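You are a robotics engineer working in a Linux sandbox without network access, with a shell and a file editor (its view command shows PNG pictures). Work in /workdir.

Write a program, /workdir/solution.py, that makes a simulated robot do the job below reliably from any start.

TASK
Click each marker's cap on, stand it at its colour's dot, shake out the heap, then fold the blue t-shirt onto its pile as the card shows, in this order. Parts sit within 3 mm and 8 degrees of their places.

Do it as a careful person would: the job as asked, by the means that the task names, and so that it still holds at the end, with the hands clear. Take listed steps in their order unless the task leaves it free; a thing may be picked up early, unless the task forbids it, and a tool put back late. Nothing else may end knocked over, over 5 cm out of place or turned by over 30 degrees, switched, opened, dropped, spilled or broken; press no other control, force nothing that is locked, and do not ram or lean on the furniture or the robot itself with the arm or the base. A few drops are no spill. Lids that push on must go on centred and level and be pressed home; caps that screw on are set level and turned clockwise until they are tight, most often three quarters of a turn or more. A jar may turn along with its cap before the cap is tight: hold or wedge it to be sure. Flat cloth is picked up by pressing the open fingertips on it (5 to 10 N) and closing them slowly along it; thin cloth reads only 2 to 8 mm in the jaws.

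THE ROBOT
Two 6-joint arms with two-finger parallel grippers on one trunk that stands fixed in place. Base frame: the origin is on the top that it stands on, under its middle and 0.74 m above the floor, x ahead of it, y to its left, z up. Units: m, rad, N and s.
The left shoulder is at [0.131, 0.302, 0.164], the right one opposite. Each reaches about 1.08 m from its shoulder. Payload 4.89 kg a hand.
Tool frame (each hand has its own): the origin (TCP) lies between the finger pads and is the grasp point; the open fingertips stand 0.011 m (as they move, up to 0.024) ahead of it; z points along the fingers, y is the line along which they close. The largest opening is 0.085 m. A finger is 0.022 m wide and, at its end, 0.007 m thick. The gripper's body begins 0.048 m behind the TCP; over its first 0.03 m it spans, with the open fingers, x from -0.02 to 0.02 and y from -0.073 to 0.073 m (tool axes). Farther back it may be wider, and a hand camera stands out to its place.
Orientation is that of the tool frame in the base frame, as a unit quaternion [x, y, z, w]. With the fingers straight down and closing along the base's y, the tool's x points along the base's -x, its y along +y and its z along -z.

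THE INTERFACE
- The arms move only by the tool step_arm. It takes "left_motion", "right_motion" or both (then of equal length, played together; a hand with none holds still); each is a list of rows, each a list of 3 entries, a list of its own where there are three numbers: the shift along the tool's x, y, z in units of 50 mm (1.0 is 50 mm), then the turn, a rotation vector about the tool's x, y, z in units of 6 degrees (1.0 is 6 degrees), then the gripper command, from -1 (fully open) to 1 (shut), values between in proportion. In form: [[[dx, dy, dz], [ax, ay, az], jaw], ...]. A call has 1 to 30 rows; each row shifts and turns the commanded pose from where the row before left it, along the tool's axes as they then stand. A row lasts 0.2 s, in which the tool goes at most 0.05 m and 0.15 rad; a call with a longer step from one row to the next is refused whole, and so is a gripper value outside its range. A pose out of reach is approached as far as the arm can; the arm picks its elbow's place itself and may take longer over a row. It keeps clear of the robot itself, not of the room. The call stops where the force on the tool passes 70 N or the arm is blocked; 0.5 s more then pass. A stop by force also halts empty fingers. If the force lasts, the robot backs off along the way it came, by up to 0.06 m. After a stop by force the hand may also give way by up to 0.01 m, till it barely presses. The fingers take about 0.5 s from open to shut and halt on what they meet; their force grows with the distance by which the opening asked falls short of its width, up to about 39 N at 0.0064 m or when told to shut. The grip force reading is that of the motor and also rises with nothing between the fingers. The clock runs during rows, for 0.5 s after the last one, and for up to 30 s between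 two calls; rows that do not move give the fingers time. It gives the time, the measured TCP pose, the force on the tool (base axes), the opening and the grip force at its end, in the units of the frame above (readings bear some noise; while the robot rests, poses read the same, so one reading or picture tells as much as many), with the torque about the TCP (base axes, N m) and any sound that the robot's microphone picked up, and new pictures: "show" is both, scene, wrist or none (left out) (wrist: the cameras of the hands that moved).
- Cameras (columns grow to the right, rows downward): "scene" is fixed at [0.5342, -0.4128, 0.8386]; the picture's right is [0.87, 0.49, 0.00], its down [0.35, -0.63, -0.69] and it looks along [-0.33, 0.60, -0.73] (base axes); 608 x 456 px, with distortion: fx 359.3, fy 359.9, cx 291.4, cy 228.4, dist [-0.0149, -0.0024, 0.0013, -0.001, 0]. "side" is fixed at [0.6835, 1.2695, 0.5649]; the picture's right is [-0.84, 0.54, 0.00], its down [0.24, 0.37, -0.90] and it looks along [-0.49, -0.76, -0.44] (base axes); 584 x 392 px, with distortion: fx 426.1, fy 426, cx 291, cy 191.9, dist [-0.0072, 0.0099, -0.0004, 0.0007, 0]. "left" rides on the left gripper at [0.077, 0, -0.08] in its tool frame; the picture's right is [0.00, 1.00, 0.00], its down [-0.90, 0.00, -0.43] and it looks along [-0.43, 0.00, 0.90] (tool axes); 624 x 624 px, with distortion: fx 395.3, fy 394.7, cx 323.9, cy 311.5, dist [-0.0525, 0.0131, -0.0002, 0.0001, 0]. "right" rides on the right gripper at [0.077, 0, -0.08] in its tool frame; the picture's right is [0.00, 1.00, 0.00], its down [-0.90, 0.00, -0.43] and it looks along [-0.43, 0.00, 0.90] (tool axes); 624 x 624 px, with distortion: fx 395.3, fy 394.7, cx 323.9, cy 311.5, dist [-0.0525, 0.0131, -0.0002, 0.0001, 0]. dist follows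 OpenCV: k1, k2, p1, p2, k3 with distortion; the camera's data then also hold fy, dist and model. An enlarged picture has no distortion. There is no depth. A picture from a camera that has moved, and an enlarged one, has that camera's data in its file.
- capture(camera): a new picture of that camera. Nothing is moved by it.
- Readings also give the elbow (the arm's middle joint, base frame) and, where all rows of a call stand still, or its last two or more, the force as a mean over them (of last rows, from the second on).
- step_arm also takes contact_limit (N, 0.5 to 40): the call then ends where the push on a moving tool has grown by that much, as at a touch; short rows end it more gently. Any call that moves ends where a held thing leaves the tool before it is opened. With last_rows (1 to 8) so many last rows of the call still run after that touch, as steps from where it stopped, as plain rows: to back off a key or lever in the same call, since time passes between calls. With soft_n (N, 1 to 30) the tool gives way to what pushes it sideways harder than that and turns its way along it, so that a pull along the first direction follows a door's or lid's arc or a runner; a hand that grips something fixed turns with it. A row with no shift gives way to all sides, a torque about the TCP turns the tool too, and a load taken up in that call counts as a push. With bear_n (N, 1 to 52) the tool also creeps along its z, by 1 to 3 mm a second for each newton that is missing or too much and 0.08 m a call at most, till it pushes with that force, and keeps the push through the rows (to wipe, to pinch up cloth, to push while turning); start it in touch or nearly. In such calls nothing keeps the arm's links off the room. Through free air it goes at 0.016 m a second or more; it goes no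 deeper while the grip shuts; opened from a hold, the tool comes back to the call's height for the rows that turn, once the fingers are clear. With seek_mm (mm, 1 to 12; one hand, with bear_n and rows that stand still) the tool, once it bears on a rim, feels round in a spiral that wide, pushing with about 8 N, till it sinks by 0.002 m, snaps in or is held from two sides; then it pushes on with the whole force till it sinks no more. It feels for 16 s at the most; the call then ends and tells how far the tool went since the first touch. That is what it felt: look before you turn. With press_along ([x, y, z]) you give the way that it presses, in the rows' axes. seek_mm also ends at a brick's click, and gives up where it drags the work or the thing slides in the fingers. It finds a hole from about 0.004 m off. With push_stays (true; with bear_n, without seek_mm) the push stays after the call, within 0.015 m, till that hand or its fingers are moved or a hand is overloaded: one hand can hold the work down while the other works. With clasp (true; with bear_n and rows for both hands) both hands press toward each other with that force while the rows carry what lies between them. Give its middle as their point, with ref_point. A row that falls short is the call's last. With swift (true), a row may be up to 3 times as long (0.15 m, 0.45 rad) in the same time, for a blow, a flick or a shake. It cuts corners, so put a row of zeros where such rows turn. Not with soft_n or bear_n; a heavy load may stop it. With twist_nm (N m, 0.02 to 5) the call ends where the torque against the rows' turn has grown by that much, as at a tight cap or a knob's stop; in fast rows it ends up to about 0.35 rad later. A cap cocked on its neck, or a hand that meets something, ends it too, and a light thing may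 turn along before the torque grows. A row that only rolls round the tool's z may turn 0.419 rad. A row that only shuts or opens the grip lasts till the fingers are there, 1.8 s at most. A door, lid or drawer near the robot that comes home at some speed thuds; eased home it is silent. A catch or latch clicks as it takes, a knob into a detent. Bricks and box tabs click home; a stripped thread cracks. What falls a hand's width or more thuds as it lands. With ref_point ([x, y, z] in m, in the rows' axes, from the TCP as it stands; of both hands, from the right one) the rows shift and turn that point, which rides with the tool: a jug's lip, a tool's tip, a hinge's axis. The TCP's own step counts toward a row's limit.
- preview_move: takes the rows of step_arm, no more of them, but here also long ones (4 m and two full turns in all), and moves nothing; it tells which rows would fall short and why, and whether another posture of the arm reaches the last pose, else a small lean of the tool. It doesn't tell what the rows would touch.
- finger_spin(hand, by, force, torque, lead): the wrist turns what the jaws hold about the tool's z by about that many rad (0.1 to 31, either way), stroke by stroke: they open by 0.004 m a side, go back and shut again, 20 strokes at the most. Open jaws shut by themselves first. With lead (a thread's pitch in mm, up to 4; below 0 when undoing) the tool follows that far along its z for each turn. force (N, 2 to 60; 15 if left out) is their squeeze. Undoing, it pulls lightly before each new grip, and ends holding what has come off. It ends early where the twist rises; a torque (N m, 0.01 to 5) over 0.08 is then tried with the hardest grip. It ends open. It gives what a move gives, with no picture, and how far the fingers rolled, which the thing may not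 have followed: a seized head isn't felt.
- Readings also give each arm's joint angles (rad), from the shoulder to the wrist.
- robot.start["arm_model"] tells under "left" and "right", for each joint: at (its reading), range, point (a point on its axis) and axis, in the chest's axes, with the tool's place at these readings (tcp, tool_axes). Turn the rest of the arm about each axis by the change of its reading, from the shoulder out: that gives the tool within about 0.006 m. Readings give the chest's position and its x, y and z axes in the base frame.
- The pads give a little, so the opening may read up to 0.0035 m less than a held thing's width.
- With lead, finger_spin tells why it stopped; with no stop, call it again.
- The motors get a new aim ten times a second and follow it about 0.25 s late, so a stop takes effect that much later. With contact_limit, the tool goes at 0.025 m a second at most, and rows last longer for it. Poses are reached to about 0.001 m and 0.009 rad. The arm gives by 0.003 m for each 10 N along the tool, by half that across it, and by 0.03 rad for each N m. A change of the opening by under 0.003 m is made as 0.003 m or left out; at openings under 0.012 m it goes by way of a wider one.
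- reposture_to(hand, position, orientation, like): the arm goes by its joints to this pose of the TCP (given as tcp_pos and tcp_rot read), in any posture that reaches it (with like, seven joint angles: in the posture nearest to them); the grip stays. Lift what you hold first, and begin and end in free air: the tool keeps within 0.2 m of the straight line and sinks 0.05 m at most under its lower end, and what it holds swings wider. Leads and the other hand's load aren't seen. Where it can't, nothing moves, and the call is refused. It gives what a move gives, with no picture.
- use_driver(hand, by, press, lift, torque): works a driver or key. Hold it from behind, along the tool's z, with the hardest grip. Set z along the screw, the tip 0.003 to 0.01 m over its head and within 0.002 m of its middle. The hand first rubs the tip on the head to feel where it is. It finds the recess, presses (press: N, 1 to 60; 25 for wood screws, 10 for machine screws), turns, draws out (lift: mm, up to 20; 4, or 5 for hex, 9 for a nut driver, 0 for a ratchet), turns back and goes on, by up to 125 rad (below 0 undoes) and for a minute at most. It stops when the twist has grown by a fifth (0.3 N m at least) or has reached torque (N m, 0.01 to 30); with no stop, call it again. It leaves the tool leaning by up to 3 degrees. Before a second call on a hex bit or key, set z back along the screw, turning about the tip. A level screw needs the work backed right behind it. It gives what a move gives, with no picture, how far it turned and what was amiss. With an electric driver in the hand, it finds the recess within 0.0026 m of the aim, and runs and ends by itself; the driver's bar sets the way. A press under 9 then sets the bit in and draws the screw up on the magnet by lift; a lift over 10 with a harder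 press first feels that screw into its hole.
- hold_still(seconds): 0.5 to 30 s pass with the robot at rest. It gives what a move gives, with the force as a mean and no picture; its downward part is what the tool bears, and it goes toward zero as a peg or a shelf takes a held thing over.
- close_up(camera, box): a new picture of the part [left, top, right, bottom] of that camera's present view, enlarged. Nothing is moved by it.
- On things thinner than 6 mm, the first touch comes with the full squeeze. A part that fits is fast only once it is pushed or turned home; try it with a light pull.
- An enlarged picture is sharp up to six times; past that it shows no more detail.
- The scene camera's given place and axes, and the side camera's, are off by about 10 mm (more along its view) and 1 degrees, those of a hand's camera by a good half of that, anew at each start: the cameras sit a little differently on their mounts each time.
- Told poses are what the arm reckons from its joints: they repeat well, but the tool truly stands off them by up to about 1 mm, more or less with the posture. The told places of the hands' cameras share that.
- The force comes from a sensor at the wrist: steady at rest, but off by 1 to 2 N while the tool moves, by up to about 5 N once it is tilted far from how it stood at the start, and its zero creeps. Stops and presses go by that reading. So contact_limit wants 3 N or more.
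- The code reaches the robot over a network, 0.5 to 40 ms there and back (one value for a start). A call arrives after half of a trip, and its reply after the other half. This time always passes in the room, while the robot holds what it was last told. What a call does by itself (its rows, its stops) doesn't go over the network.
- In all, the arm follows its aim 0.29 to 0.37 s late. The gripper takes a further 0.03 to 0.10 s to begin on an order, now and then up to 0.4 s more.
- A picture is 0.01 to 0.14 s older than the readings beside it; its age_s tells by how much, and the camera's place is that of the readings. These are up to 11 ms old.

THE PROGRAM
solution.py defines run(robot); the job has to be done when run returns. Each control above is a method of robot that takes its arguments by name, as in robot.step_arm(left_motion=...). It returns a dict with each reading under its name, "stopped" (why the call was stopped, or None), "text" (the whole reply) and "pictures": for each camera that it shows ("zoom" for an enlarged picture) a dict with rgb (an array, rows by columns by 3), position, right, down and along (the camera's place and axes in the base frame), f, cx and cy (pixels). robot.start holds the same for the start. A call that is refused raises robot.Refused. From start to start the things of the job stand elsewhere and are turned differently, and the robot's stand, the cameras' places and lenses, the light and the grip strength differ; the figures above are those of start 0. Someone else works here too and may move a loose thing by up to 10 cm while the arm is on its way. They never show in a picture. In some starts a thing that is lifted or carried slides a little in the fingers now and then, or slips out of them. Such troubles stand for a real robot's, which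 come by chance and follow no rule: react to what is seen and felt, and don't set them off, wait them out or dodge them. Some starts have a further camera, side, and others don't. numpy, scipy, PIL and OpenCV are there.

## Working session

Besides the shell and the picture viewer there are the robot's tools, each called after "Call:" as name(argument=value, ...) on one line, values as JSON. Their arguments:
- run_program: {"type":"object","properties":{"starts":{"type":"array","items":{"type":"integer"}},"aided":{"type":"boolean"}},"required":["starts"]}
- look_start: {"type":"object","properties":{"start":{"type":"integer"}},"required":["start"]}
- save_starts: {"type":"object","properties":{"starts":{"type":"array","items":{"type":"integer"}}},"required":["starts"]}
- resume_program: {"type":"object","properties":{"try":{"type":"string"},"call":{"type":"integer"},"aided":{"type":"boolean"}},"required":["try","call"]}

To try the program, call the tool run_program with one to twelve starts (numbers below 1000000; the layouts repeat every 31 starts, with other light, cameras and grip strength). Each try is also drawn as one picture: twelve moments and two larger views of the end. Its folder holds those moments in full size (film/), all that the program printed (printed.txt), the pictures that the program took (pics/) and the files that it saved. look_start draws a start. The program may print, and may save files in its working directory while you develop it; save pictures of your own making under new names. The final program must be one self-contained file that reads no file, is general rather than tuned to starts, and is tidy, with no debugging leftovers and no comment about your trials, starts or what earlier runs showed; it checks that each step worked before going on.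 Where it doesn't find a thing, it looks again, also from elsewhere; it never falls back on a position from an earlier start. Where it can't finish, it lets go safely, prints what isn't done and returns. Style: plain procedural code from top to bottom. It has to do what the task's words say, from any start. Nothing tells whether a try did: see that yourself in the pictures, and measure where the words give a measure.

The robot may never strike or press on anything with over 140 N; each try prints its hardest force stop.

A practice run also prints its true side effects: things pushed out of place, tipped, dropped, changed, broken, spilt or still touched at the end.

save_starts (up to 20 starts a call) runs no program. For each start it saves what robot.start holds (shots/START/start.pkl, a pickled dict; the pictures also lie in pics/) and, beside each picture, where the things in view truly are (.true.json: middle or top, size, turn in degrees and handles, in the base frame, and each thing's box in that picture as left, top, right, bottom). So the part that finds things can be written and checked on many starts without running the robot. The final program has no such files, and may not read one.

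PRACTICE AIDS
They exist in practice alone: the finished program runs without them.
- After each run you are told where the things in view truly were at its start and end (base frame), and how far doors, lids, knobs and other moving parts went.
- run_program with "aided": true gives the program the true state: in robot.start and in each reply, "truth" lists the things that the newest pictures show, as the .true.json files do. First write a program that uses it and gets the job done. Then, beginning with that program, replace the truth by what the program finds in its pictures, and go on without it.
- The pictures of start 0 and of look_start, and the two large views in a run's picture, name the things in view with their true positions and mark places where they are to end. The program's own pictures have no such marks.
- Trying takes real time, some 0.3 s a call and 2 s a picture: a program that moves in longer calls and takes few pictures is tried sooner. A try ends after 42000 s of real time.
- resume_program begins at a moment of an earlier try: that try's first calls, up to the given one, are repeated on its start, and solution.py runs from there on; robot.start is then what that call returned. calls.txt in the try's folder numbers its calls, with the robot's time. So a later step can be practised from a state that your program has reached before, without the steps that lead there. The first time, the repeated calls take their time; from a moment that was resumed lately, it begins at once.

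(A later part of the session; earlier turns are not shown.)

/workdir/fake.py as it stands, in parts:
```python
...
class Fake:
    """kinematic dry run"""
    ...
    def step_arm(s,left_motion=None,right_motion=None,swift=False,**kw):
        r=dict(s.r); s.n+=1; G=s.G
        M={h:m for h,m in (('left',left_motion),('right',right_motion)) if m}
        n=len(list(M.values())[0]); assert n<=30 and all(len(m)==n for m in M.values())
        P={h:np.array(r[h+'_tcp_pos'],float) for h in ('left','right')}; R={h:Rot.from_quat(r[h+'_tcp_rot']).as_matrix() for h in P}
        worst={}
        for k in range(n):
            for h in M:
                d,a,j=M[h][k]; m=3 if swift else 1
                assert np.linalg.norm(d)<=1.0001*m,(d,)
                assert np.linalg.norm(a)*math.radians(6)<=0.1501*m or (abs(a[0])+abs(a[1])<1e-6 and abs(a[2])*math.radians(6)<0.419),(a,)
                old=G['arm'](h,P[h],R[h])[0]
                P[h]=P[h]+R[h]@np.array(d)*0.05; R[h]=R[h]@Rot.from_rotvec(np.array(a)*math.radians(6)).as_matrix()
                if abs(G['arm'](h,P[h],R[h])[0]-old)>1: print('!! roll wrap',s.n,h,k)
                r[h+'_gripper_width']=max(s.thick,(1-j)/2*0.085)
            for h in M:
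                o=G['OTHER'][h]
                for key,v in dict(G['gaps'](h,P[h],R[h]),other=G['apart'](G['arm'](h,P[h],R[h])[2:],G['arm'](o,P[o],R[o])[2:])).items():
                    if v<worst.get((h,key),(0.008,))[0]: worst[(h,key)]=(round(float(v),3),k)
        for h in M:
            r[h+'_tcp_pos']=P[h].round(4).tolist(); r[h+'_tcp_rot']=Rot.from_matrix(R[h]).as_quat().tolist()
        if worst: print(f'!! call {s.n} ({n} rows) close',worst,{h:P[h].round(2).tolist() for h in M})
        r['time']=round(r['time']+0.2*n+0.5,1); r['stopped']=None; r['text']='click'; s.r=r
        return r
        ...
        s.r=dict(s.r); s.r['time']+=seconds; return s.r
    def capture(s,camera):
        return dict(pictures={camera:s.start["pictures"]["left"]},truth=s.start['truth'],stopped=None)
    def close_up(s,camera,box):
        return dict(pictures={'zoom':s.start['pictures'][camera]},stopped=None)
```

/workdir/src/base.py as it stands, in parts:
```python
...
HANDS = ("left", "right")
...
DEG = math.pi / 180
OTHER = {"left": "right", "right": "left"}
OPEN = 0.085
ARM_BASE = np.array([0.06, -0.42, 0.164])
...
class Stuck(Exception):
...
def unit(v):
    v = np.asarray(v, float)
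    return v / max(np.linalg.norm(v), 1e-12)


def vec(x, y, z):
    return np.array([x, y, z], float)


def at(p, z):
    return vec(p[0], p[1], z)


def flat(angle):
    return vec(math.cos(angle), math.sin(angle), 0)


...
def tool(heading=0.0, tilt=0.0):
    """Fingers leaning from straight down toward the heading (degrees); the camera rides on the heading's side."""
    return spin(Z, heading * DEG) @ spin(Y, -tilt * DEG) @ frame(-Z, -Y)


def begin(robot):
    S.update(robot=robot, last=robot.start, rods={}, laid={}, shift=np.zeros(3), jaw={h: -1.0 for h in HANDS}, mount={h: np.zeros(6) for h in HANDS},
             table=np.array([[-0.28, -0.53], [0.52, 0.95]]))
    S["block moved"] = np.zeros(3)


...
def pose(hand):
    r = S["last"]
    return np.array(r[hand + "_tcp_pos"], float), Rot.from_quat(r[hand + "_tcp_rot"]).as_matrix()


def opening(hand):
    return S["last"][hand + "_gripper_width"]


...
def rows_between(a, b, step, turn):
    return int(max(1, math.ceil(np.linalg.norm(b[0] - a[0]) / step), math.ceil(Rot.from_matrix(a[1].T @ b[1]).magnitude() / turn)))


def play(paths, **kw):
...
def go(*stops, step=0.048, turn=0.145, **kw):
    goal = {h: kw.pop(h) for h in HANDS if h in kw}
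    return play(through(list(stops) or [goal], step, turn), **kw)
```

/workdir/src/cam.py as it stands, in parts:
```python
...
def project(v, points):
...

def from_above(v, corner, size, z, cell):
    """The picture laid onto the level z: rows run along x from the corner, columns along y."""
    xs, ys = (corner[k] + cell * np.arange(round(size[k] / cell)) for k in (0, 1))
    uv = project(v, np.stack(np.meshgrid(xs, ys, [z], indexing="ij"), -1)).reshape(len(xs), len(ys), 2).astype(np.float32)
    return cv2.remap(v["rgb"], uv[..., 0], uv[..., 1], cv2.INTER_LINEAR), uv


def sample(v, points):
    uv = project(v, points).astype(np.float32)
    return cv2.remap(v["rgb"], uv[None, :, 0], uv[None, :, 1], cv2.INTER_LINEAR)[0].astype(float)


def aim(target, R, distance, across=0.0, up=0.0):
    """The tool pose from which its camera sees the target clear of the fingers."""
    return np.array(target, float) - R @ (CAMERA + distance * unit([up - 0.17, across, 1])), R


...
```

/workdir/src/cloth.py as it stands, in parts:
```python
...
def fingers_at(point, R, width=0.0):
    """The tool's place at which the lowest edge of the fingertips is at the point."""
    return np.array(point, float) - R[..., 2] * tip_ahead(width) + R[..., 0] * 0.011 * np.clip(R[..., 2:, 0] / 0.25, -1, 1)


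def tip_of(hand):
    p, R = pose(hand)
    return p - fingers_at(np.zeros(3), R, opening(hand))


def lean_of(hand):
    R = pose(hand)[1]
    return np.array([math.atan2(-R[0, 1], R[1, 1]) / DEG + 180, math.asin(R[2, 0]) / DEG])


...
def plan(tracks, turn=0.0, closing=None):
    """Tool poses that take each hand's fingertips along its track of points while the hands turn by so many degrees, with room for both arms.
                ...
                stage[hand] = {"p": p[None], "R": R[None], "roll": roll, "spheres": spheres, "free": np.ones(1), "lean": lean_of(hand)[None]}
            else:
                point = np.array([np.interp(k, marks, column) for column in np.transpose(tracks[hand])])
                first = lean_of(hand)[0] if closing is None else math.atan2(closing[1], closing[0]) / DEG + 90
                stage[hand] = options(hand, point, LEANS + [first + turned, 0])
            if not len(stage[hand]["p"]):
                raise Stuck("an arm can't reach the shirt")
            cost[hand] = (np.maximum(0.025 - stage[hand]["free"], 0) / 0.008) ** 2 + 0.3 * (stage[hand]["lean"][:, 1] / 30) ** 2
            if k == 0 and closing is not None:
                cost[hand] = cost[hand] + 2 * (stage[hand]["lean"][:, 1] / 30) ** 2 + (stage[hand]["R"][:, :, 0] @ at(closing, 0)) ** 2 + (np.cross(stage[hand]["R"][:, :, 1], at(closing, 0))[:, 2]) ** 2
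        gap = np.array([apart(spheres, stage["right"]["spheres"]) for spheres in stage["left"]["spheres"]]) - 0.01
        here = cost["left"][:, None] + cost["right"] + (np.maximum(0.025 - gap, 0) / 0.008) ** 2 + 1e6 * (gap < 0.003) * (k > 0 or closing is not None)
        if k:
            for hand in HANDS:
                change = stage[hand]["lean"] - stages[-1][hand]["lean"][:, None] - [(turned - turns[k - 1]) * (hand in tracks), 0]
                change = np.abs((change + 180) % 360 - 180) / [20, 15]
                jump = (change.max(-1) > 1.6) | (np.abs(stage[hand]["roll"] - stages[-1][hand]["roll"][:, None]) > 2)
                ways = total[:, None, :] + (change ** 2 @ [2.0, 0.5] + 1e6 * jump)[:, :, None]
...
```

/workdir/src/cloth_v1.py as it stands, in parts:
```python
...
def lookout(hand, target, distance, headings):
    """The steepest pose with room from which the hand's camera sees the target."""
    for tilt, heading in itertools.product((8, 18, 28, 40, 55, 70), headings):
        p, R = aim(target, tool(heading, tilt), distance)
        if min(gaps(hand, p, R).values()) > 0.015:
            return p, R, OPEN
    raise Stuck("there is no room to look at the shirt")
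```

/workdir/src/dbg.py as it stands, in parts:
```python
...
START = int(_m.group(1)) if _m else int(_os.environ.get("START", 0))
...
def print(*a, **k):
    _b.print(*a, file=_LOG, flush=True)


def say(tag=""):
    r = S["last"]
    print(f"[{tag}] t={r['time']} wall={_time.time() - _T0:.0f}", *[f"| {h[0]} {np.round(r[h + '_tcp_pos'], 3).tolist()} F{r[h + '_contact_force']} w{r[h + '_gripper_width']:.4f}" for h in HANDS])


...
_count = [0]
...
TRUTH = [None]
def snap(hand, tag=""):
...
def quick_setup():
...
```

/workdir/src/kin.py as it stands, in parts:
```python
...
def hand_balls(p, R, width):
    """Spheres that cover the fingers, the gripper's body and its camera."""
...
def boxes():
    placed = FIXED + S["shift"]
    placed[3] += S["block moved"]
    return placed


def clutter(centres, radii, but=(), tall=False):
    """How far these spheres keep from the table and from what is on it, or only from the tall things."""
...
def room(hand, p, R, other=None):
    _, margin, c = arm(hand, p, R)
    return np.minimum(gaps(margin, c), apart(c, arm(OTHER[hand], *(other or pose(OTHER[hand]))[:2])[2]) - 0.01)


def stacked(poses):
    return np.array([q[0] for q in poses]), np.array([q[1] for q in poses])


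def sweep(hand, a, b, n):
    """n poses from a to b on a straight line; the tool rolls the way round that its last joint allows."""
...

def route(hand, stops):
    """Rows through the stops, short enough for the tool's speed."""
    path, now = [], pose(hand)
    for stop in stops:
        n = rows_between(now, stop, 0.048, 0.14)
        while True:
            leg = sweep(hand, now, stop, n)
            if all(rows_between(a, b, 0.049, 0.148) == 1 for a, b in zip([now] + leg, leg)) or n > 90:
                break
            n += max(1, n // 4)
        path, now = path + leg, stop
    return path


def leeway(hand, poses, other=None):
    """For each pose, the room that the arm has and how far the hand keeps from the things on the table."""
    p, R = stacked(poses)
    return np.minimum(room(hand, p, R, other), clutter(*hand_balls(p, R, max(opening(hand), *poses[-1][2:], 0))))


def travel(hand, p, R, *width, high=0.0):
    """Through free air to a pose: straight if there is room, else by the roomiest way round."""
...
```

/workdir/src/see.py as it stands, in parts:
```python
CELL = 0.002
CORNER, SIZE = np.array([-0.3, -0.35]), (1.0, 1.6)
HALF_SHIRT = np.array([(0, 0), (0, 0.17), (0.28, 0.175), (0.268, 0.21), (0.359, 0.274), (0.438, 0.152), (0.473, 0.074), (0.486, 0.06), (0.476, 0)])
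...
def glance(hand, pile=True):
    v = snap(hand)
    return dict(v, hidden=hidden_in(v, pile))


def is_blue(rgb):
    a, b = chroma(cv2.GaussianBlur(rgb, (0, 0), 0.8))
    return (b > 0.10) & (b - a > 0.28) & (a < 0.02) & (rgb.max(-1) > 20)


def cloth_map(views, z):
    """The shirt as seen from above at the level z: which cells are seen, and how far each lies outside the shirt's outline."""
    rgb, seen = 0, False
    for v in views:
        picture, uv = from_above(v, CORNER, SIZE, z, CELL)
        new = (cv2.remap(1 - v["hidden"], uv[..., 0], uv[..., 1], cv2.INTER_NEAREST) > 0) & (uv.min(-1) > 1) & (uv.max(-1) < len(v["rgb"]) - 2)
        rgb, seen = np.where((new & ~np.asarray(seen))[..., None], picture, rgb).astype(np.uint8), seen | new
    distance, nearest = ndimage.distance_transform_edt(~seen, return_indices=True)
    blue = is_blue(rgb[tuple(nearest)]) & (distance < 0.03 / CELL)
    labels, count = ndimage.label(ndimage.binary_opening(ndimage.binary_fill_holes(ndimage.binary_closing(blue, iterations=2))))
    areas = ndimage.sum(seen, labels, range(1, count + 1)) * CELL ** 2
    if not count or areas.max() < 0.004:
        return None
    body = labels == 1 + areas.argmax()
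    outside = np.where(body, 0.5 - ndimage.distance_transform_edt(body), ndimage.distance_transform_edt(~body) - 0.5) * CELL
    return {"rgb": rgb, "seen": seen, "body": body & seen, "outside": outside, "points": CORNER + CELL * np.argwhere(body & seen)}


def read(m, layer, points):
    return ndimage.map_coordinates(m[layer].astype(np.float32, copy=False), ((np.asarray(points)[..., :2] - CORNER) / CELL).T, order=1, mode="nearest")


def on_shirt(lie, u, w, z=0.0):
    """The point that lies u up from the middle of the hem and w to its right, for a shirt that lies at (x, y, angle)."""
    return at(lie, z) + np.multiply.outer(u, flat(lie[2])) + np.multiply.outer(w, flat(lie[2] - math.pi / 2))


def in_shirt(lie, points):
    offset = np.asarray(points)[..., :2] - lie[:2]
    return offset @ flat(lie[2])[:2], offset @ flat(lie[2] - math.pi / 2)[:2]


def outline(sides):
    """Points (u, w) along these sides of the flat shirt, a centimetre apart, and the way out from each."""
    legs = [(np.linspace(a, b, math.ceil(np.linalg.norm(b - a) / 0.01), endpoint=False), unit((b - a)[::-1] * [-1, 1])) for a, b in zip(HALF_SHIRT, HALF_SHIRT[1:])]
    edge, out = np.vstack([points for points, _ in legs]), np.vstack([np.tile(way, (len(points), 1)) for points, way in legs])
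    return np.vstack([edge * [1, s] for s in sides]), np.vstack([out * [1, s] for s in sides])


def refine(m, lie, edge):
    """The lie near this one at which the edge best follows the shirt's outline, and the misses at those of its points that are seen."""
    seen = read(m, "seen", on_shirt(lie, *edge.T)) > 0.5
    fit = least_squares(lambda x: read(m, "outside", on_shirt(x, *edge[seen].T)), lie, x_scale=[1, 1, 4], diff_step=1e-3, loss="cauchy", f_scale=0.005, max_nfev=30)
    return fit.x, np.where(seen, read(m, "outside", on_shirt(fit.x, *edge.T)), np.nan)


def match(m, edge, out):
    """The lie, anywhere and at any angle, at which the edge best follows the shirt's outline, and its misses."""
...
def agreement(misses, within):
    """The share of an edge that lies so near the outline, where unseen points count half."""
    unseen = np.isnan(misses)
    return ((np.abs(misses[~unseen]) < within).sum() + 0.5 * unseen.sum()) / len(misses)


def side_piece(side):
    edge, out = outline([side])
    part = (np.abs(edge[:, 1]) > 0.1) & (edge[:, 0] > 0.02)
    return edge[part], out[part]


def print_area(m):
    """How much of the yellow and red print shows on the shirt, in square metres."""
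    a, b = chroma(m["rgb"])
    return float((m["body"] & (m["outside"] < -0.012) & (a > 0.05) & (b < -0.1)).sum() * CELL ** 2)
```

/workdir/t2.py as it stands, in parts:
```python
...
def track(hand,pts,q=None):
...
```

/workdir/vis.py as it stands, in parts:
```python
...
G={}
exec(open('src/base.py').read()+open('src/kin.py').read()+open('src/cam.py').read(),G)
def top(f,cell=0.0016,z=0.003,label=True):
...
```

View /workdir/tmp/a.png

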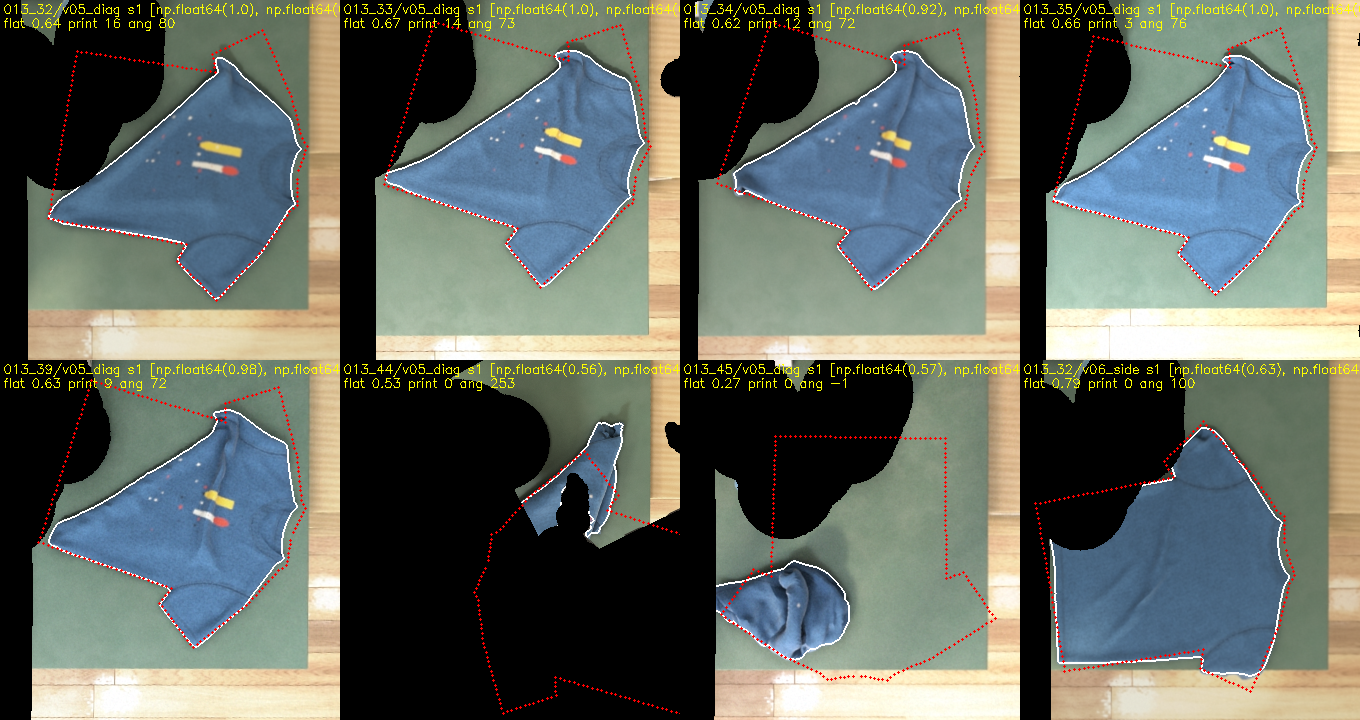

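```bash
cd /workdir && python3 - <<'EOF'
s=open('src/cloth.py').read()
s=s.replace(''' + (stage[hand]["R"][:, :, 0] @ at(closing, 0)) ** 2 + (np.cross(stage[hand]["R"][:, :, 1], at(closing, 0))[:, 2]) ** 2''',''' + 2 * np.cross(stage[hand]["R"][:, :, 1], closing)[:, 2] ** 2''')
s+='''

def follow(legs, step=0.048, **kw):
    """Plays planned legs with the shirt in hand."""
    hands = list(legs[0][0])
    reply = go(*sum(legs, []), step=step, **kw)
    if any(opening(h) < 0.0008 for h in hands):
        raise Stuck("the shirt slipped out of the fingers")
    return reply


def let_go(leg):
    """Opens the fingers and lifts the hands along the planned leg."""
    go({h: (pose(h)[0] + 0.006 * Z, pose(h)[1], 0.035) for h in leg[0]} | {"rows": 2}, *leg)


def approach(goals):
    """Both hands through free air to their poses, together if there is room."""
    paths = {h: route(h, [g]) for h, g in goals.items()}
    if len(paths) == 2:
        count = max(len(p) for p in paths.values())
        paths = {h: p + p[-1:] * (count - len(p)) for h, p in paths.items()}
        if min(leeway(h, paths[h], stacked(paths[OTHER[h]])).min() for h in HANDS) > 0.01:
            return play(paths)
        if max(room(h, *goals[h][:2]) for h in HANDS) < 0.01 or room("left", *goals["left"][:2]) < 0.01 < room("left", *goals["left"][:2], rest()):
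            travel("right", *rest(), high=0.08)
    for hand in sorted(goals, key=lambda h: h != "left" or room(h, *goals[h][:2]) < 0.01):
        travel(hand, *goals[hand], high=0.08)


def rest():
    return vec(0.42, -0.06, 0.28) + S["shift"], tool(130, 10)


def pinch(tracks, turn=0.0, closing=0 * X, width=0.04):
    """Pinches the cloth at the first point of each hand's track. Gives the legs that are planned from there on."""
    first, *legs = plan(tracks, turn, closing)
    axes = {h: R for h, (_, R) in first[0].items()}

    def above(height, *jaw):
        return {h: (fingers_at(tracks[h][0] + height * Z, R, jaw[0] if jaw else width), R, *jaw) for h, R in axes.items()}

    approach(above(0.07, width))
    go(above(0.012) | {"step": 0.035}, above(-0.001) | {"step": 0.007})
    say("pressed")
    go(above(-0.001, 0.0))
    say("pinch " + " ".join(f"{h} {tip_of(h)} {lean_of(h).round()}" for h in axes) + f" cost {S['plan cost']:.0f}")
    if any(opening(h) < 0.0008 for h in axes):
        raise Stuck("the fingers didn't get hold of the shirt")
    return legs


def shake(hands, size, n):
    now = {h: pose(h) for h in hands}
    follow([[{h: (p - Z * down, R) for h, (p, R) in now.items()} for down in [size, 0] * n + [0, 0]]], step=0.14, swift=True)


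def lookout(hand, target, distance, headings, other=None):
    """The steepest pose with room from which the hand's camera sees the target."""
    for tilt, heading in itertools.product((8, 18, 28, 40, 55, 70), headings):
        p, R = aim(target, tool(heading, tilt), distance)
        if room(hand, p, R, other) > 0.015:
            return p, R, OPEN
    raise Stuck("there is no room to look at the shirt")
'''
open('src/cloth.py','w').write(s)
s=open('src/cam.py').read()
a=s.index('def from_above'); b=s.index('def sample')
s=s[:a]+'''def warp(v, grid, layer=None):
    """The picture, or a layer of its size, laid onto a grid of points; black where the picture ends."""
    uv = project(v, grid).reshape(*grid.shape[:2], 2).astype(np.float32)
    return cv2.remap(v["rgb"] if layer is None else layer, uv[..., 0], uv[..., 1], cv2.INTER_LINEAR)


def from_above(v, corner, size, z, cell):
    xs, ys = (corner[k] + cell * np.arange(round(size[k] / cell)) for k in (0, 1))
    return warp(v, np.stack(np.meshgrid(xs, ys, [z], indexing="ij"), -1)[:, :, 0]), None


'''+s[b:]
s=s.replace('''    uv = project(v, points).astype(np.float32)
    return cv2.remap(v["rgb"], uv[None, :, 0], uv[None, :, 1], cv2.INTER_LINEAR)[0].astype(float)''','''    return warp(v, np.reshape(points, (1, -1, 3)))[0].astype(float)''')
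open('src/cam.py','w').write(s)
s=open('src/see.py').read()
s=s.replace('''        picture, uv = from_above(v, CORNER, SIZE, z, CELL)
        new = (cv2.remap(1 - v["hidden"], uv[..., 0], uv[..., 1], cv2.INTER_NEAREST) > 0) & (uv.min(-1) > 1) & (uv.max(-1) < len(v["rgb"]) - 2)
        rgb, seen = np.where((new & ~np.asarray(seen))[..., None], picture, rgb).astype(np.uint8), seen | new''','''        new = warp(v, grid, 255 - 255 * v["hidden"]) == 255
        rgb[new & ~seen], seen = warp(v, grid)[new & ~seen], seen | new''')
s=s.replace('''    rgb, seen = 0, False
''','''    grid = np.dstack([*(CORNER[:, None, None] + CELL * np.indices(CELLS)), np.full(CELLS, z)])
    rgb, seen = np.zeros((*CELLS, 3), np.uint8), np.zeros(CELLS, bool)
''')
s=s.replace("CORNER, SIZE = np.array([-0.3, -0.35]), (1.0, 1.6)","CORNER, CELLS = np.array([-0.3, -0.35]), (500, 800)")
s=s.replace('''    return float((m["body"] & (m["outside"] < -0.012) & (a > 0.05) & (b < -0.1)).sum() * CELL ** 2)''','''    inner = m["body"] & (m["outside"] < -0.008)
    return float(((b - a)[inner] < np.median((b - a)[m["body"]]) - 0.7).sum() * CELL ** 2)''')
open('src/see.py','w').write(s)
EOF
cat > src/fold.py <<'EOF'


ASIDE = (vec(-0.04, 0.78, 0.34), tool(250, 0), OPEN)
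HALF_WIDTH = 0.1


def inspect(tag, z=0.003):
    """The shirt on the table, seen by both hands' cameras."""
    approach({"left": lookout("left", vec(0.31, 0.53, 0) + S["shift"], 0.62, (270, 300, 240, 330), rest()), "right": (*rest(), OPEN)})
    views = [glance("left")]
    approach({"left": ASIDE, "right": lookout("right", vec(0.31, 0.38, 0) + S["shift"], 0.48, (100, 120, 80, 140), ASIDE)})
    views.append(glance("right"))
    keep(tag, views)
    return cloth_map(views, z)


def nearest_hold(m, point, depth=0.009):
    """The spot nearest to the point that lies well on the shirt and on the table."""
    spots = m["points"][(read(m, "outside", m["points"]) < -depth) & np.all(m["points"] < S["table"][1] - 0.014, axis=1)]
    return at(spots[np.linalg.norm(spots - point[:2], axis=1).argmin()], 0)


def end_of(m, away_from):
    """A spot just inside that end of the shirt which lies farthest from a point."""
    end = m["points"][np.linalg.norm(m["points"] - away_from[:2], axis=1).argmax()]
    return m["points"][np.linalg.norm(m["points"] - end, axis=1) < 0.025].mean(0)


def hanging_length():
    """How far the shirt hangs down from the left hand."""
    top = tip_of("left")
    approach({"right": lookout("right", at(top, 0.3), 0.5, (90, 75, 105), None, (80, 70, 60))})
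    v = glance("right")
    keep("hang", [v])
    heights, across = np.arange(top[2] - 0.15, 0.03, -0.004), unit(np.cross(top - v["place"], Z))
    grid = at(top, 0) + heights[:, None, None] * Z + np.arange(-0.16, 0.16, 0.004)[:, None] * across
    labels, count = ndimage.label(ndimage.binary_opening(is_blue(warp(v, grid)) & (warp(v, grid, v["hidden"]) == 0), iterations=2))
    if not count:
        raise Stuck("the shirt doesn't hang from the hand")
    return top[2] - heights[(labels == 1 + np.bincount(labels.ravel())[1:].argmax()).any(1)].min()


def over_the_edge(span, z):
    edge, far = S["table"][1]
    return {"right": vec(edge + 0.04, far - 0.1 - span, z), "left": vec(edge + 0.02, far - 0.1, z)}


def shake_out(spot):
    """Shakes the shirt from this spot, takes its lowest corner with the other hand, shakes it between both and draws it onto the table."""
    (edge, far), dy = S["table"][1], S["shift"][1]
    tail, way = vec(edge - 0.13, max(0.31 + dy, 0.31), 0), flat(110 * DEG)
    follow(pinch({"left": [spot, at(spot, 0.3), at((spot + tail) / 2 + 0.08 * X, 0.6), at(tail + 0.07 * way, 0.66)]}))
    shake(["left"], 0.10, 3)
    length = hanging_length()
    print("hang length", length)
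    follow(plan({"left": [at(tail, length + 0.02), at(tail + 0.10 * way, length - 0.06), at(tail + 0.40 * way, max(0.05, length - 0.33))]}))
    approach({"right": lookout("right", tail + 0.08 * way, 0.35, (90, 110, 70))})
    views = [glance("right")]
    keep("tail", views)
    m = cloth_map(views, 0.005)
    spot = nearest_hold(m, end_of(m, tip_of("left")), 0.004)
    pinch({"right": [spot, at(spot, 0.2)]})
    slack = over_the_edge(length - 0.06, 0.35)
    follow(plan({"right": [at(spot, 0.22), slack["right"]], "left": [tip_of("left") + 0.1 * Z, slack["left"]]}))
    follow(plan({"right": [slack["right"] - 0.07 * Y], "left": [slack["left"] + 0.07 * Y]}), step=0.005, contact_limit=3)
    span = np.linalg.norm(tip_of("left") - tip_of("right")) - 0.012
    print("span", span)
    follow(plan({h: [p] for h, p in over_the_edge(span, 0.35).items()}))
    shake(HANDS, 0.09, 2)
    end = vec(edge - 0.18, max(0.29, 0.27 + dy), 0)
    rights = [vec(edge + 0.04, far - 0.56, 0.14), at(end + 0.10 * X, 0.07), at(end, 0.012), at(end, 0.08)]
    *legs, lift = plan({"right": rights, "left": [r + span * flat(angle * DEG) for r, angle in zip(rights, (93, 113, 133, 133))]})
    follow(legs)
    let_go(lift)


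def best_lie():
    """Where the spread shirt fits best between the board, the left arm's foot and the table's edges."""
    edge = outline([1, -1])[0]

    def space(lie):
        points = on_shirt(lie, *edge.T)
        (x, y), near = S["table"][1] - points[:, :2].max(0), points[:, 1].min() - boxes()[0, 1, 1]
        return min(np.hypot(points[:, 0] - ARM_BASE[0], points[:, 1] + ARM_BASE[1]).min() - 0.075, (x + 0.04) / 3, (y + 0.02) / 1.5, near - 0.005)

    return max((vec(S["table"][1, 0] - 0.008 - 0.17 * math.sin(angle * DEG), y + S["shift"][1], angle * DEG)
                for angle in range(92, 108, 2) for y in np.arange(0.25, 0.35, 0.01)), key=space)


def side_holds(m, lie, side):
    return {"right": nearest_hold(m, on_shirt(lie, 0.012, 0.158 * side)), "left": nearest_hold(m, on_shirt(lie, 0.355, 0.259 * side))}


def spread(m, lie, side):
    """Lifts the shirt by the hem corner and the sleeve of this side, shakes it and draws it flat over the table's front edge."""
    spots, goal = side_holds(m, lie, side), best_lie()
    ends = {h: on_shirt(goal, in_shirt(lie, spots[h])[0], -abs(in_shirt(lie, spots[h])[1])) for h in HANDS}
    high = over_the_edge(np.linalg.norm(spots["left"] - spots["right"]), 0.38)
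    follow(pinch({h: [spots[h], at(spots[h], 0.2), high[h]] for h in HANDS}, width=V["width"]))
    shake(HANDS, 0.09, 2)
    out = flat(goal[2] - math.pi / 2)
    *legs, lift = plan({h: [at(high[h], 0.16), at(ends[h] + 0.35 * out, 0.11), at(ends[h] + 0.08 * out, 0.05), at(ends[h], 0.008), at(ends[h], 0.08)] for h in HANDS})
    follow(legs)
    let_go(lift)


def fold_side(m, lie, side):
    """Folds this side of the shirt, with its sleeve, onto the back."""
    tracks = {}
    for hand, spot in side_holds(m, lie, side).items():
        u, w = in_shirt(lie, spot)
        flap = abs(w) - HALF_WIDTH
        arc = [on_shirt(lie, u, side * (HALF_WIDTH + flap * across), 0.004 + flap * up * V["arc"]) for across, up in [(0.5, 0.75), (-0.4, 0.8)]]
        end = on_shirt(lie, u, side * (HALF_WIDTH - flap), 0.012)
        tracks[hand] = [spot, *arc, end, at(end, 0.08)]
    *legs, lift = pinch(tracks, closing=flat(lie[2] - math.pi / 2), width=V["width"])
    follow(legs, step=0.035)
    let_go(lift)


def fold_hem(m, lie):
    """Draws the strip toward the board by its hem corners and lays the hem on the collar. Gives the shirt's new lie."""
    drag = 0.235 + (lie[1] - boxes()[0, 1, 1] - 0.06) / math.sin(lie[2])
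    moved = np.r_[on_shirt(lie, -drag, 0)[:2], lie[2]]
    for side in (1, -1):
        tracks = {}
        for hand, w in zip(HANDS, (-0.085 * side, 0.085 * side)):
            spot = nearest_hold(m, on_shirt(lie, 0.012, w))
            w = in_shirt(lie, spot)[1]
            tracks[hand] = [spot, on_shirt(lie, -0.02, w, 0.12)] + [on_shirt(moved, u, w, z) for u, z in [(0.156, 0.24), (0.31, 0.17), (0.42, 0.07), (0.455, 0.02), (0.455, 0.09)]]
        try:
            plan(tracks, 0, flat(lie[2]))
        except Stuck:
            continue
        break
    *legs, lift = pinch(tracks, closing=flat(lie[2]), width=V["width"])
    follow(legs[:2], step=0.035)
    keep("dragged", [glance("right")])
    follow(legs[2:], step=0.035)
    let_go(lift)
    return moved


def onto_pile(m, lie):
    """Takes the folded shirt by its fold and draws it, face up, onto the pile."""
    u, w = in_shirt(lie, m["points"])
    middle, tracks = np.mean(np.percentile(w, [2, 98])), {}
    centre, back, top = vec(0.35, 0.081, 0.05) + S["shift"], X, 0.05
    for hand, side in zip(HANDS, (-1, 1)):
        across = middle + side * V["apart"]
        spot = on_shirt(lie, np.percentile(u[np.abs(w - across) < 0.01], 0.5) + V["inside"], across)
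        line = centre + side * V["apart"] * np.cross(back, Z)
        tracks[hand] = [spot, at(spot + 0.06 * flat(lie[2]), 0.12), at(spot + 0.1 * flat(lie[2]), 0.33)]
        tracks[hand] += [line + along * back + up * Z for along, up in V["path"] + [(0.03, 0.085), (0.09, 0.035), (0.117, 0.014), (0.117, 0.09)]]
    *legs, lift = pinch(tracks, [0] * 3 + [-lie[2] / DEG] * (len(V["path"]) + 4), 3 * flat(lie[2]))
    follow(legs[:3], step=0.035)
    keep("carried", [snap("scene" if False else "right")])
    S["robot"].capture(camera="scene")
    follow(legs[3:], step=0.025)
    let_go(lift)
EOF
cat > src/z2.py <<'EOF'


A = dict(width=0.035, arc=1.0, apart=0.075, inside=0.004, path=[(-0.15, 0.28), (-0.15, 0.22), (-0.08, 0.17)])
B = dict(width=0.028, arc=0.75, apart=0.085, inside=0.012, path=[(-0.12, 0.28), (-0.12, 0.245), (-0.07, 0.19)])
ORDER = {32: A, 31: B, 35: A, 39: B, 33: A, 34: B, 44: A, 45: B}


def run(robot):
    global V
    begin(robot)
    V = ORDER.get(START, A)
    try:
        quick_setup()
        sh = S["shift"]
        S["block moved"] = -Y * max(0, sh[1] - 0.01 - sh[0] / 3)
        for rod in S["rods"].values():
            rod["centre"] = rod["centre"] + S["block moved"]
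        approach({"left": (*aim(vec(0.02, 0.95, -0.04) + sh, tool(200, 5), 0.36), OPEN), "right": (*rest(), OPEN)})
        views = [glance("left")]
        keep("heap", views)
        m = cloth_map(views, -0.03)
        shake_out(at(end_of(m, m["points"].mean(0)), -0.04))
        m = inspect("diag")
        (lie, miss), side = max([(match(m, *side_piece(s)), s) for s in (1, -1)], key=lambda r: agreement(r[0][1], 0.008))
        print("diag", lie, side, agreement(miss, 0.008), print_area(m), "goal", best_lie())
        if agreement(miss, 0.008) < 0.8:
            return
        spread(m, lie, side)
        m = inspect("flat")
        edge, out = outline([1, -1])
        lie, miss = match(m, edge, out)
        print("flat", lie, agreement(miss, 0.012), print_area(m))
        fold_side(m, lie, -1)
        m = inspect("one")
        lie, miss = refine(m, lie, edge[edge[:, 1] > -0.07])
        print("one", lie, agreement(miss, 0.012))
        fold_side(m, lie, 1)
        m = inspect("strip", 0.005)
        lie, miss = refine(m, lie, np.clip(edge, [-1, -HALF_WIDTH], [1, HALF_WIDTH]))
        print("strip", lie, agreement(miss, 0.012))
        lie = fold_hem(m, lie)
        m = inspect("half", 0.01)
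        print("half", lie, cv2.minAreaRect((m["points"] * 1000).astype(np.float32)))
        onto_pile(m, lie)
        approach({"left": ASIDE, "right": lookout("right", vec(0.35, 0.081, 0.06) + sh, 0.36, (180, 160, 200), ASIDE)})
        keep("pile", [glance("right", False)])
        approach({"right": lookout("right", vec(0.35, 0.081, 0.06) + sh, 0.36, (140, 120, 160), ASIDE, (55,))})
        keep("pileside", [glance("right", False)])
    except Exception as e:
        import traceback
        print("CRASH", traceback.format_exc()[-700:])
        say("end")
EOF
cat >> src/dbg.py <<'EOF'


def keep(tag, views):
    _count[0] += 1
    t = TRUTH[0]
    say(tag)
    if t:
        print("   truth", tag, {k: v for k, v in t.items() if k not in ("name", "box", "centre")})
    if _LOG:
        _pickle.dump(dict(views=views, v=views[0], truth=t, shift=S["shift"], poses={h: pose(h) for h in HANDS}), open(f"v{_count[0]:02d}_{tag}.pkl", "wb"))
EOF
sed -i 's/^def lookout(hand, target, distance, headings, other=None):/def lookout(hand, target, distance, headings, other=None, tilts=(8, 18, 28, 40, 55, 70)):/; s/itertools.product((8, 18, 28, 40, 55, 70), headings)/itertools.product(tilts, headings)/' src/cloth.py
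cat > dry2.py <<'EOF'
"""kinematic dry run of the cloth steps with drawn maps"""
import sys, os, numpy as np, traceback, cv2
from fake import Fake
np.set_printoptions(precision=3,suppress=True,linewidth=200)
for n in sys.argv[1:]:
    os.environ['START']=n
    G={}
    exec(open('solution.py').read(),G)
    f=Fake(int(n)%31,G); f.thick=0.003
    tags=[]
    G['keep']=lambda tag,views: tags.append(tag)
    G['say']=lambda t='': print('!!',t) if t.startswith('pinch') else None
    G['print']=lambda *a: print('!!',*a)
    def cloth_map(views,z,G=G,tags=tags):
        S=G['S']; sh=S['shift']; tag=tags[-1]; H=G['HALF_SHIRT']; full=np.vstack([H,(H*[1,-1])[::-1]]); lie=G['best_lie']()
        if tag=='heap': poly=np.array([(-.03,.87),(.12,.92),(.13,1.0),(0,1.0)])+sh[:2]
        elif tag=='tail': poly=np.array([(.47,.05),(.4,.3),(.25,.3),(.38,.04)])+[sh[0],max(.31,.31+sh[1])]
        else:
            if tag=='diag': lie=np.array([.17+sh[0],max(.29,.27+sh[1])+.03,1.36]); full=np.vstack([H[1:],(H*[1,-1])[:4:-1]])
            if tag=='one': full=np.clip(full,[-1,-.1],[1,1])
            if tag=='strip': full=np.clip(full,[-1,-.1],[1,.1])
            if tag=='half':
                full=np.clip(full,[.235,-.1],[1,.1]); lie=np.r_[G['on_shirt'](lie,-0.235-(lie[1]-sh[1]-0.273)/np.sin(lie[2]),0)[:2],lie[2]]
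            poly=G['on_shirt'](lie,*full.T)[:,:2]
        body=np.zeros(G['CELLS'],np.uint8); cv2.fillPoly(body,[((poly-G['CORNER'])/0.002)[:,::-1].round().astype(np.int32)],1); body=body>0
        nd=G['ndimage']
        return dict(rgb=np.zeros((*body.shape,3),np.uint8),seen=np.ones_like(body),body=body,points=G['CORNER']+0.002*np.argwhere(body),outside=np.where(body,.5-nd.distance_transform_edt(body),nd.distance_transform_edt(~body)-.5)*.002)
    G['cloth_map']=cloth_map
    def hl(G=G):
        G['approach']({"right": G['lookout']("right", G['at'](G['tip_of']('left'), 0.3), 0.5, (90, 75, 105), None, (80, 70, 60))}); return 0.38
    G['hanging_length']=hl
    print('!! start',n)
    G['run'](f)
    print('!! time',f.r['time'])
EOF
python3 - <<'EOF'
s=open('/workdir/fake.py').read()
s=s.replace("""                for key,v in dict(G['gaps'](h,P[h],R[h]),other=G['apart'](G['arm'](h,P[h],R[h])[2:],G['arm'](o,P[o],R[o])[2:])).items():""","""                for key,v in dict(gaps=G['gaps'](*G['arm'](h,P[h],R[h])[1:]),other=G['apart'](G['arm'](h,P[h],R[h])[2],G['arm'](o,P[o],R[o])[2])-0.01).items():""")
s=s.replace("(0.008,)","(0.004,)").replace('''    def capture(s,camera):
''','''    def capture(s,camera):
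        camera=camera
''')
open('/workdir/fake.py','w').write(s)
EOF
./mk.sh base.py kin.py cam.py dbg.py rods.py markers.py cloth.py see.py fold.py z2.py && time python3 dry2.py 32 35 33 44 2>&1 | cut -c1-200
```

```text
!! start 32
!! pinch left [-0.02   0.881 -0.041] [130.   0.] cost 1
!! hang length 0.38
!! pinch right [ 0.458  0.368 -0.001] [90.  0.] cost 1
!! span 0.4483427970604861
!! diag [0.171 0.32  1.359] 1 1.0 0.0 goal [0.346 0.31  1.78 ]
!! CRASH Traceback (most recent call last):
  File "<string>", line 1310, in run
  File "<string>", line 1221, in spread
  File "<string>", line 990, in pinch
  File "<string>", line 975, in approach
  File "<string>", line 277, in travel
Stuck: the left arm finds no free way

!! time 57.5
!! start 35
!! pinch left [-0.02   0.981 -0.041] [130.  -0.] cost 1
!! hang length 0.38
!! pinch right [ 0.458  0.468 -0.001] [90. 30.] cost 3
!! span 0.44838079965928507
!! diag [0.171 0.4   1.359] 1 1.0 0.0 goal [0.349 0.39  1.85 ]
!! pinch left [ 0.498  0.692 -0.001] [90.  0.] right [ 0.334  0.394 -0.001] [110.  15.] cost 7
!! flat [0.349 0.39  1.851] 1.0 0.0
!! pinch left [ 0.002  0.66  -0.001] [166. -15.] right [ 0.194  0.358 -0.001] [346. -30.] cost 16
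!! one [0.35 0.39 1.85] 1.0
!! pinch left [ 0.5    0.802 -0.001] [106.  -0.] right [ 0.498  0.446 -0.001] [106.  30.] cost 4
!! strip [0.349 0.389 1.85 ] 0.9947368421052631
!! pinch left [ 0.428  0.424 -0.001] [116. -15.] right [ 0.264  0.378 -0.001] [136.  30.] cost 17
!! half [0.418 0.147 1.85 ] ((319.43096923828125, 493.34576416015625), (203.30018615722656, 252.0428924560547), 15.689990997314453)
!! call 64 (22 rows) close {('left', 'other'): (0.003, 1)} {'left': [0.28, 0.36, 0.09]}
!! call 65 (27 rows) close {('right', 'other'): (0.003, 25), ('right', 'gaps'): (-0.022, 26)} {'right': [0.43, 0.4, 0.09]}
!! pinch left [ 0.28   0.357 -0.001] [196.  15.] right [ 0.425  0.398 -0.001] [156.  30.] cost 42
!! time 205.3
!! start 33
!! pinch left [ 0.03   0.931 -0.041] [290.   0.] cost 1
!! hang length 0.38
!! pinch right [ 0.508  0.418 -0.001] [90. 15.] cost 2
!! span 0.448342797060486
!! diag [0.221 0.35  1.36 ] 1 1.0 0.0 goal [0.399 0.34  1.85 ]
!! pinch left [ 0.548  0.642 -0.001] [90.  0.] right [ 0.384  0.344 -0.001] [90. -0.] cost 4
!! flat [0.399 0.34  1.851] 1.0 0.0
!! pinch left [ 0.052  0.61  -0.001] [266.  15.] right [ 0.244  0.308 -0.001] [266. -15.] cost 6
!! one [0.4  0.34 1.85] 1.0
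!! pinch left [ 0.55   0.752 -0.001] [106.  -0.] right [ 0.548  0.396 -0.001] [266. -15.] cost 1
!! strip [0.399 0.339 1.85 ] 0.9947368421052631
!! pinch left [ 0.314  0.328 -0.001] [176.   0.] right [ 0.478  0.374 -0.001] [96. 15.] cost 9
!! half [0.468 0.097 1.85 ] ((369.5817565917969, 442.86505126953125), (203.30038452148438, 253.02755737304688), 15.679524421691895)
!! call 60 (10 rows) close {('right', 'other'): (-0.007, 2), ('right', 'gaps'): (-0.01, 9)} {'right': [0.47, 0.35, 0.09]}
!! pinch left [ 0.331  0.307 -0.001] [196.  -0.] right [ 0.475  0.347 -0.001] [176.  15.] cost 37
!! time 179.7
!! start 44
!! pinch left [-0.02   0.781 -0.041] [150.   0.] cost 1
!! hang length 0.38
!! pinch right [ 0.458  0.368 -0.001] [90. -0.] cost 1
!! span 0.4483734182712845
!! diag [0.171 0.32  1.359] 1 1.0 0.0 goal [0.343 0.23  1.676]
!! CRASH Traceback (most recent call last):
  File "<string>", line 1310, in run
  File "<string>", line 1221, in spread
  File "<string>", line 990, in pinch
  File "<string>", line 975, in approach
  File "<string>", line 277, in travel
Stuck: the left arm finds no free way

!! time 61.8
real	0m27.666s
user	0m26.508s
sys	0m0.230s
```

```bash
cd /workdir && python3 - <<'EOF'
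s=open('src/kin.py').read()
a=s.index('def route(')
s=s[:a]+'''def route(hand, now, stops):
    """Rows from a pose through the stops, short enough for the tool's speed."""
    path = []
    for stop in stops:
        n = rows_between(now, stop, 0.048, 0.14)
        while True:
            leg = sweep(hand, now, stop, n)
            if all(rows_between(a, b, 0.049, 0.148) == 1 for a, b in zip([now] + leg, leg)) or n > 90:
                break
            n += max(1, n // 4)
        path, now = path + leg, stop
    return path


def leeway(hand, poses, other):
    """For each pose, the room that the arm has and how far the hand keeps from the things on the table."""
    p, R = stacked(poses)
    return np.minimum(room(hand, p, R, other), clutter(*hand_balls(p, R, max(opening(hand), *poses[-1][2:], 0))))


def free_way(hand, start, goal, other, high):
    """Rows through free air between two poses: straight if there is room, else round by the roomiest way. None if there is no way."""
    enough = min(0.015, max(leeway(hand, [start, goal], other).min(), 0) - 0.003)
    best = (enough - 0.008, None)
    for detour, up in itertools.product([None, (0.42, 0.2), (0.45, 0.42), (0.42, 0.0), (0.38, 0.7), (0.15, 0.75)], (0, 0.06, 0.14)):
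        first, last = ([(at(p, high + up), R, *width)] * bool(p[2] < high + up - 0.002) for p, R, *width in (start[:2], goal))
        middle = [(vec(detour[0], detour[1] * (1 if hand == "left" else -1), max(high, start[0][2], goal[0][2]) + up), tool(180, 0))] if detour else []
        path = route(hand, start, first + middle + last + [goal])
        best = max(best, (leeway(hand, path, other).min(), path), key=lambda b: b[0])
        if best[0] >= enough:
            break
    return best[1]


def travel(hand, p, R, *width, high=0.0):
    path = free_way(hand, pose(hand), (np.array(p, float), R, *width), pose(OTHER[hand]), high)
    if path is None:
        raise Stuck(f"the {hand} arm finds no free way")
    return play({hand: path})


def rest():
    return vec(0.42, -0.06, 0.28) + S["shift"], tool(130, 10)


def approach(goals):
    """The hands through free air to their poses: together if there is room, else one after the other."""
    paths = {h: route(h, pose(h), [g]) for h, g in goals.items()}
    if len(paths) == 2:
        count = max(len(p) for p in paths.values())
        paths = {h: p + p[-1:] * (count - len(p)) for h, p in paths.items()}
        if min(leeway(h, paths[h], stacked(paths[OTHER[h]])).min() for h in HANDS) > 0.01:
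            return play(paths)
    moves = list(goals.items())
    for order in [moves, moves[::-1], [("right", rest())] + sorted(moves, key=lambda move: move[0])][:len(moves) * 2 - 1]:
        now, paths = {h: pose(h) for h in HANDS}, []
        for hand, goal in order:
            paths.append(room(hand, *goal[:2], now[OTHER[hand]]) > 0 and free_way(hand, now[hand], goal, now[OTHER[hand]], 0.08))
            now[hand] = goal
            if not paths[-1]:
                break
        else:
            return [play({hand: path}) for (hand, _), path in zip(order, paths)]
    raise Stuck("the arms find no free way")
'''
open('src/kin.py','w').write(s)
s=open('src/cloth.py').read()
a=s.index('def approach('); b=s.index('def pinch(')
s=s[:a]+s[b:]
s=s.replace('''    first, *legs = plan(tracks, turn, closing)
    axes = {h: R for h, (_, R) in first[0].items()}

    def above(height, *jaw):
        return {h: (fingers_at(tracks[h][0] + height * Z, R, jaw[0] if jaw else width), R, *jaw) for h, R in axes.items()}

    approach(above(0.07, width))
''','''    hover, down, *legs = plan({h: [t[0] + 0.07 * Z] + t for h, t in tracks.items()}, turn and [0] + turn, closing)
    axes = {h: R for h, (_, R) in down[-1].items()}

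    def above(height, *jaw):
        return {h: (fingers_at(tracks[h][0] + height * Z, R, jaw[0] if jaw else width), R, *jaw) for h, R in axes.items()}

    approach({h: (p, R, width) for h, (p, R) in hover[0].items()})
''')
s=s.replace("            if k == 0 and closing is not None:\n","            if k == 1 and closing is not None:\n")
open('src/cloth.py','w').write(s)
s=open('src/fold.py').read()
s=s.replace("            plan(tracks, 0, flat(lie[2]))","            plan({h: [t[0] + 0.07 * Z] + t for h, t in tracks.items()}, 0, flat(lie[2]))")
open('src/fold.py','w').write(s)
EOF
./mk.sh base.py kin.py cam.py dbg.py rods.py markers.py cloth.py see.py fold.py z2.py && time python3 dry2.py 32 35 33 44 45 2>&1 | grep -v 'hang\|span\|diag\|flat\|one \|strip' | cut -c1-200
```

```text
!! start 32
!! pinch left [-0.02   0.881 -0.041] [130.   0.] cost 1
!! pinch right [ 0.458  0.368 -0.001] [90.  0.] cost 1
!! pinch left [ 0.498  0.612 -0.001] [90. -0.] right [ 0.334  0.314 -0.001] [90.  0.] cost 3
!! pinch left [ 0.018  0.604 -0.001] [282.  15.] right [ 0.19   0.288 -0.001] [322. -15.] cost 6
!! pinch left [ 0.504  0.712 -0.001] [102.  -0.] right [ 0.498  0.354 -0.001] [102.   0.] cost 0
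!! pinch left [ 0.26   0.304 -0.001] [212.  15.] right [ 0.426  0.338 -0.001] [292. -15.] cost 7
!! half [0.403 0.043 1.782] ((327.5664367675781, 395.2140808105469), (203.18817138671875, 252.218505859375), 11.956583023071289)
!! pinch left [ 0.28   0.262 -0.001] [192.  -0.] right [ 0.426  0.293 -0.001] [ 12. -15.] cost 14
!! time 204.4
!! start 35
!! pinch left [-0.02   0.981 -0.041] [130.  -0.] cost 1
!! pinch right [ 0.458  0.468 -0.001] [90. 30.] cost 3
!! pinch left [ 0.498  0.692 -0.001] [90.  0.] right [ 0.334  0.394 -0.001] [110.  15.] cost 7
!! pinch left [ 0.002  0.66  -0.001] [ 6. 15.] right [ 0.194  0.358 -0.001] [126.  30.] cost 16
!! pinch left [ 0.5    0.802 -0.001] [106.  -0.] right [ 0.498  0.446 -0.001] [106.  30.] cost 4
!! pinch left [ 0.428  0.424 -0.001] [116. -15.] right [ 0.264  0.378 -0.001] [136.  30.] cost 17
!! half [0.418 0.147 1.85 ] ((319.43096923828125, 493.34576416015625), (203.30018615722656, 252.0428924560547), 15.689990997314453)
!! pinch left [ 0.28   0.357 -0.001] [196.  15.] right [ 0.425  0.398 -0.001] [156.  30.] cost 46
!! time 197.8
!! start 33
!! pinch left [ 0.03   0.931 -0.041] [290.   0.] cost 1
!! pinch right [ 0.508  0.418 -0.001] [230. -15.] cost 2
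!! CRASH Traceback (most recent call last):
  File "<string>", line 1312, in run
  File "<string>", line 1194, in shake_out
  File "<string>", line 964, in plan
Stuck: the arms have no room for a move with the shirt

!! time 35.4
!! start 44
!! pinch left [-0.02   0.781 -0.041] [150.   0.] cost 1
!! pinch right [ 0.458  0.368 -0.001] [90. -0.] cost 1
!! pinch left [ 0.498  0.612 -0.001] [90. -0.] right [ 0.334  0.314 -0.001] [90. -0.] cost 1
!! pinch left [ 0.048  0.556 -0.001] [256.  30.] right [ 0.186  0.226 -0.001] [276.  -0.] cost 7
!! pinch left [ 0.504  0.61  -0.001] [96.  0.] right [ 0.5    0.258 -0.001] [96. -0.] cost 0
!! pinch left [ 0.258  0.232 -0.001] [146.  -0.] right [ 0.426  0.25  -0.001] [326. -15.] cost 4
!! half [ 0.374 -0.061  1.677] ((336.058837890625, 296.76470947265625), (203.1915283203125, 252.03431701660156), 5.90614128112793)
!! pinch left [ 0.274  0.169 -0.001] [186.   0.] right [ 0.423  0.186 -0.001] [  6. -15.] cost 7
!! time 208.0
!! start 45
!! pinch left [-0.02   0.781 -0.041] [150.   0.] cost 1
!! pinch right [ 0.458  0.368 -0.001] [90.  0.] cost 1
!! pinch left [ 0.498  0.612 -0.001] [90. -0.] right [ 0.334  0.314 -0.001] [90. -0.] cost 1
!! pinch left [ 0.048  0.556 -0.001] [256.  30.] right [ 0.186  0.226 -0.001] [276.  -0.] cost 8
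!! pinch left [ 0.504  0.61  -0.001] [96. -0.] right [ 0.5    0.258 -0.001] [96. -0.] cost 0
!! pinch left [ 0.258  0.232 -0.001] [146.  -0.] right [ 0.426  0.25  -0.001] [326. -15.] cost 4
!! half [ 0.374 -0.061  1.677] ((336.058837890625, 296.76470947265625), (203.1915283203125, 252.03431701660156), 5.90614128112793)
!! pinch left [ 0.263  0.176 -0.001] [186.   0.] right [ 0.432  0.195 -0.001] [  6. -15.] cost 7
!! time 206.2
real	0m51.962s
user	0m50.661s
sys	0m0.319s
```

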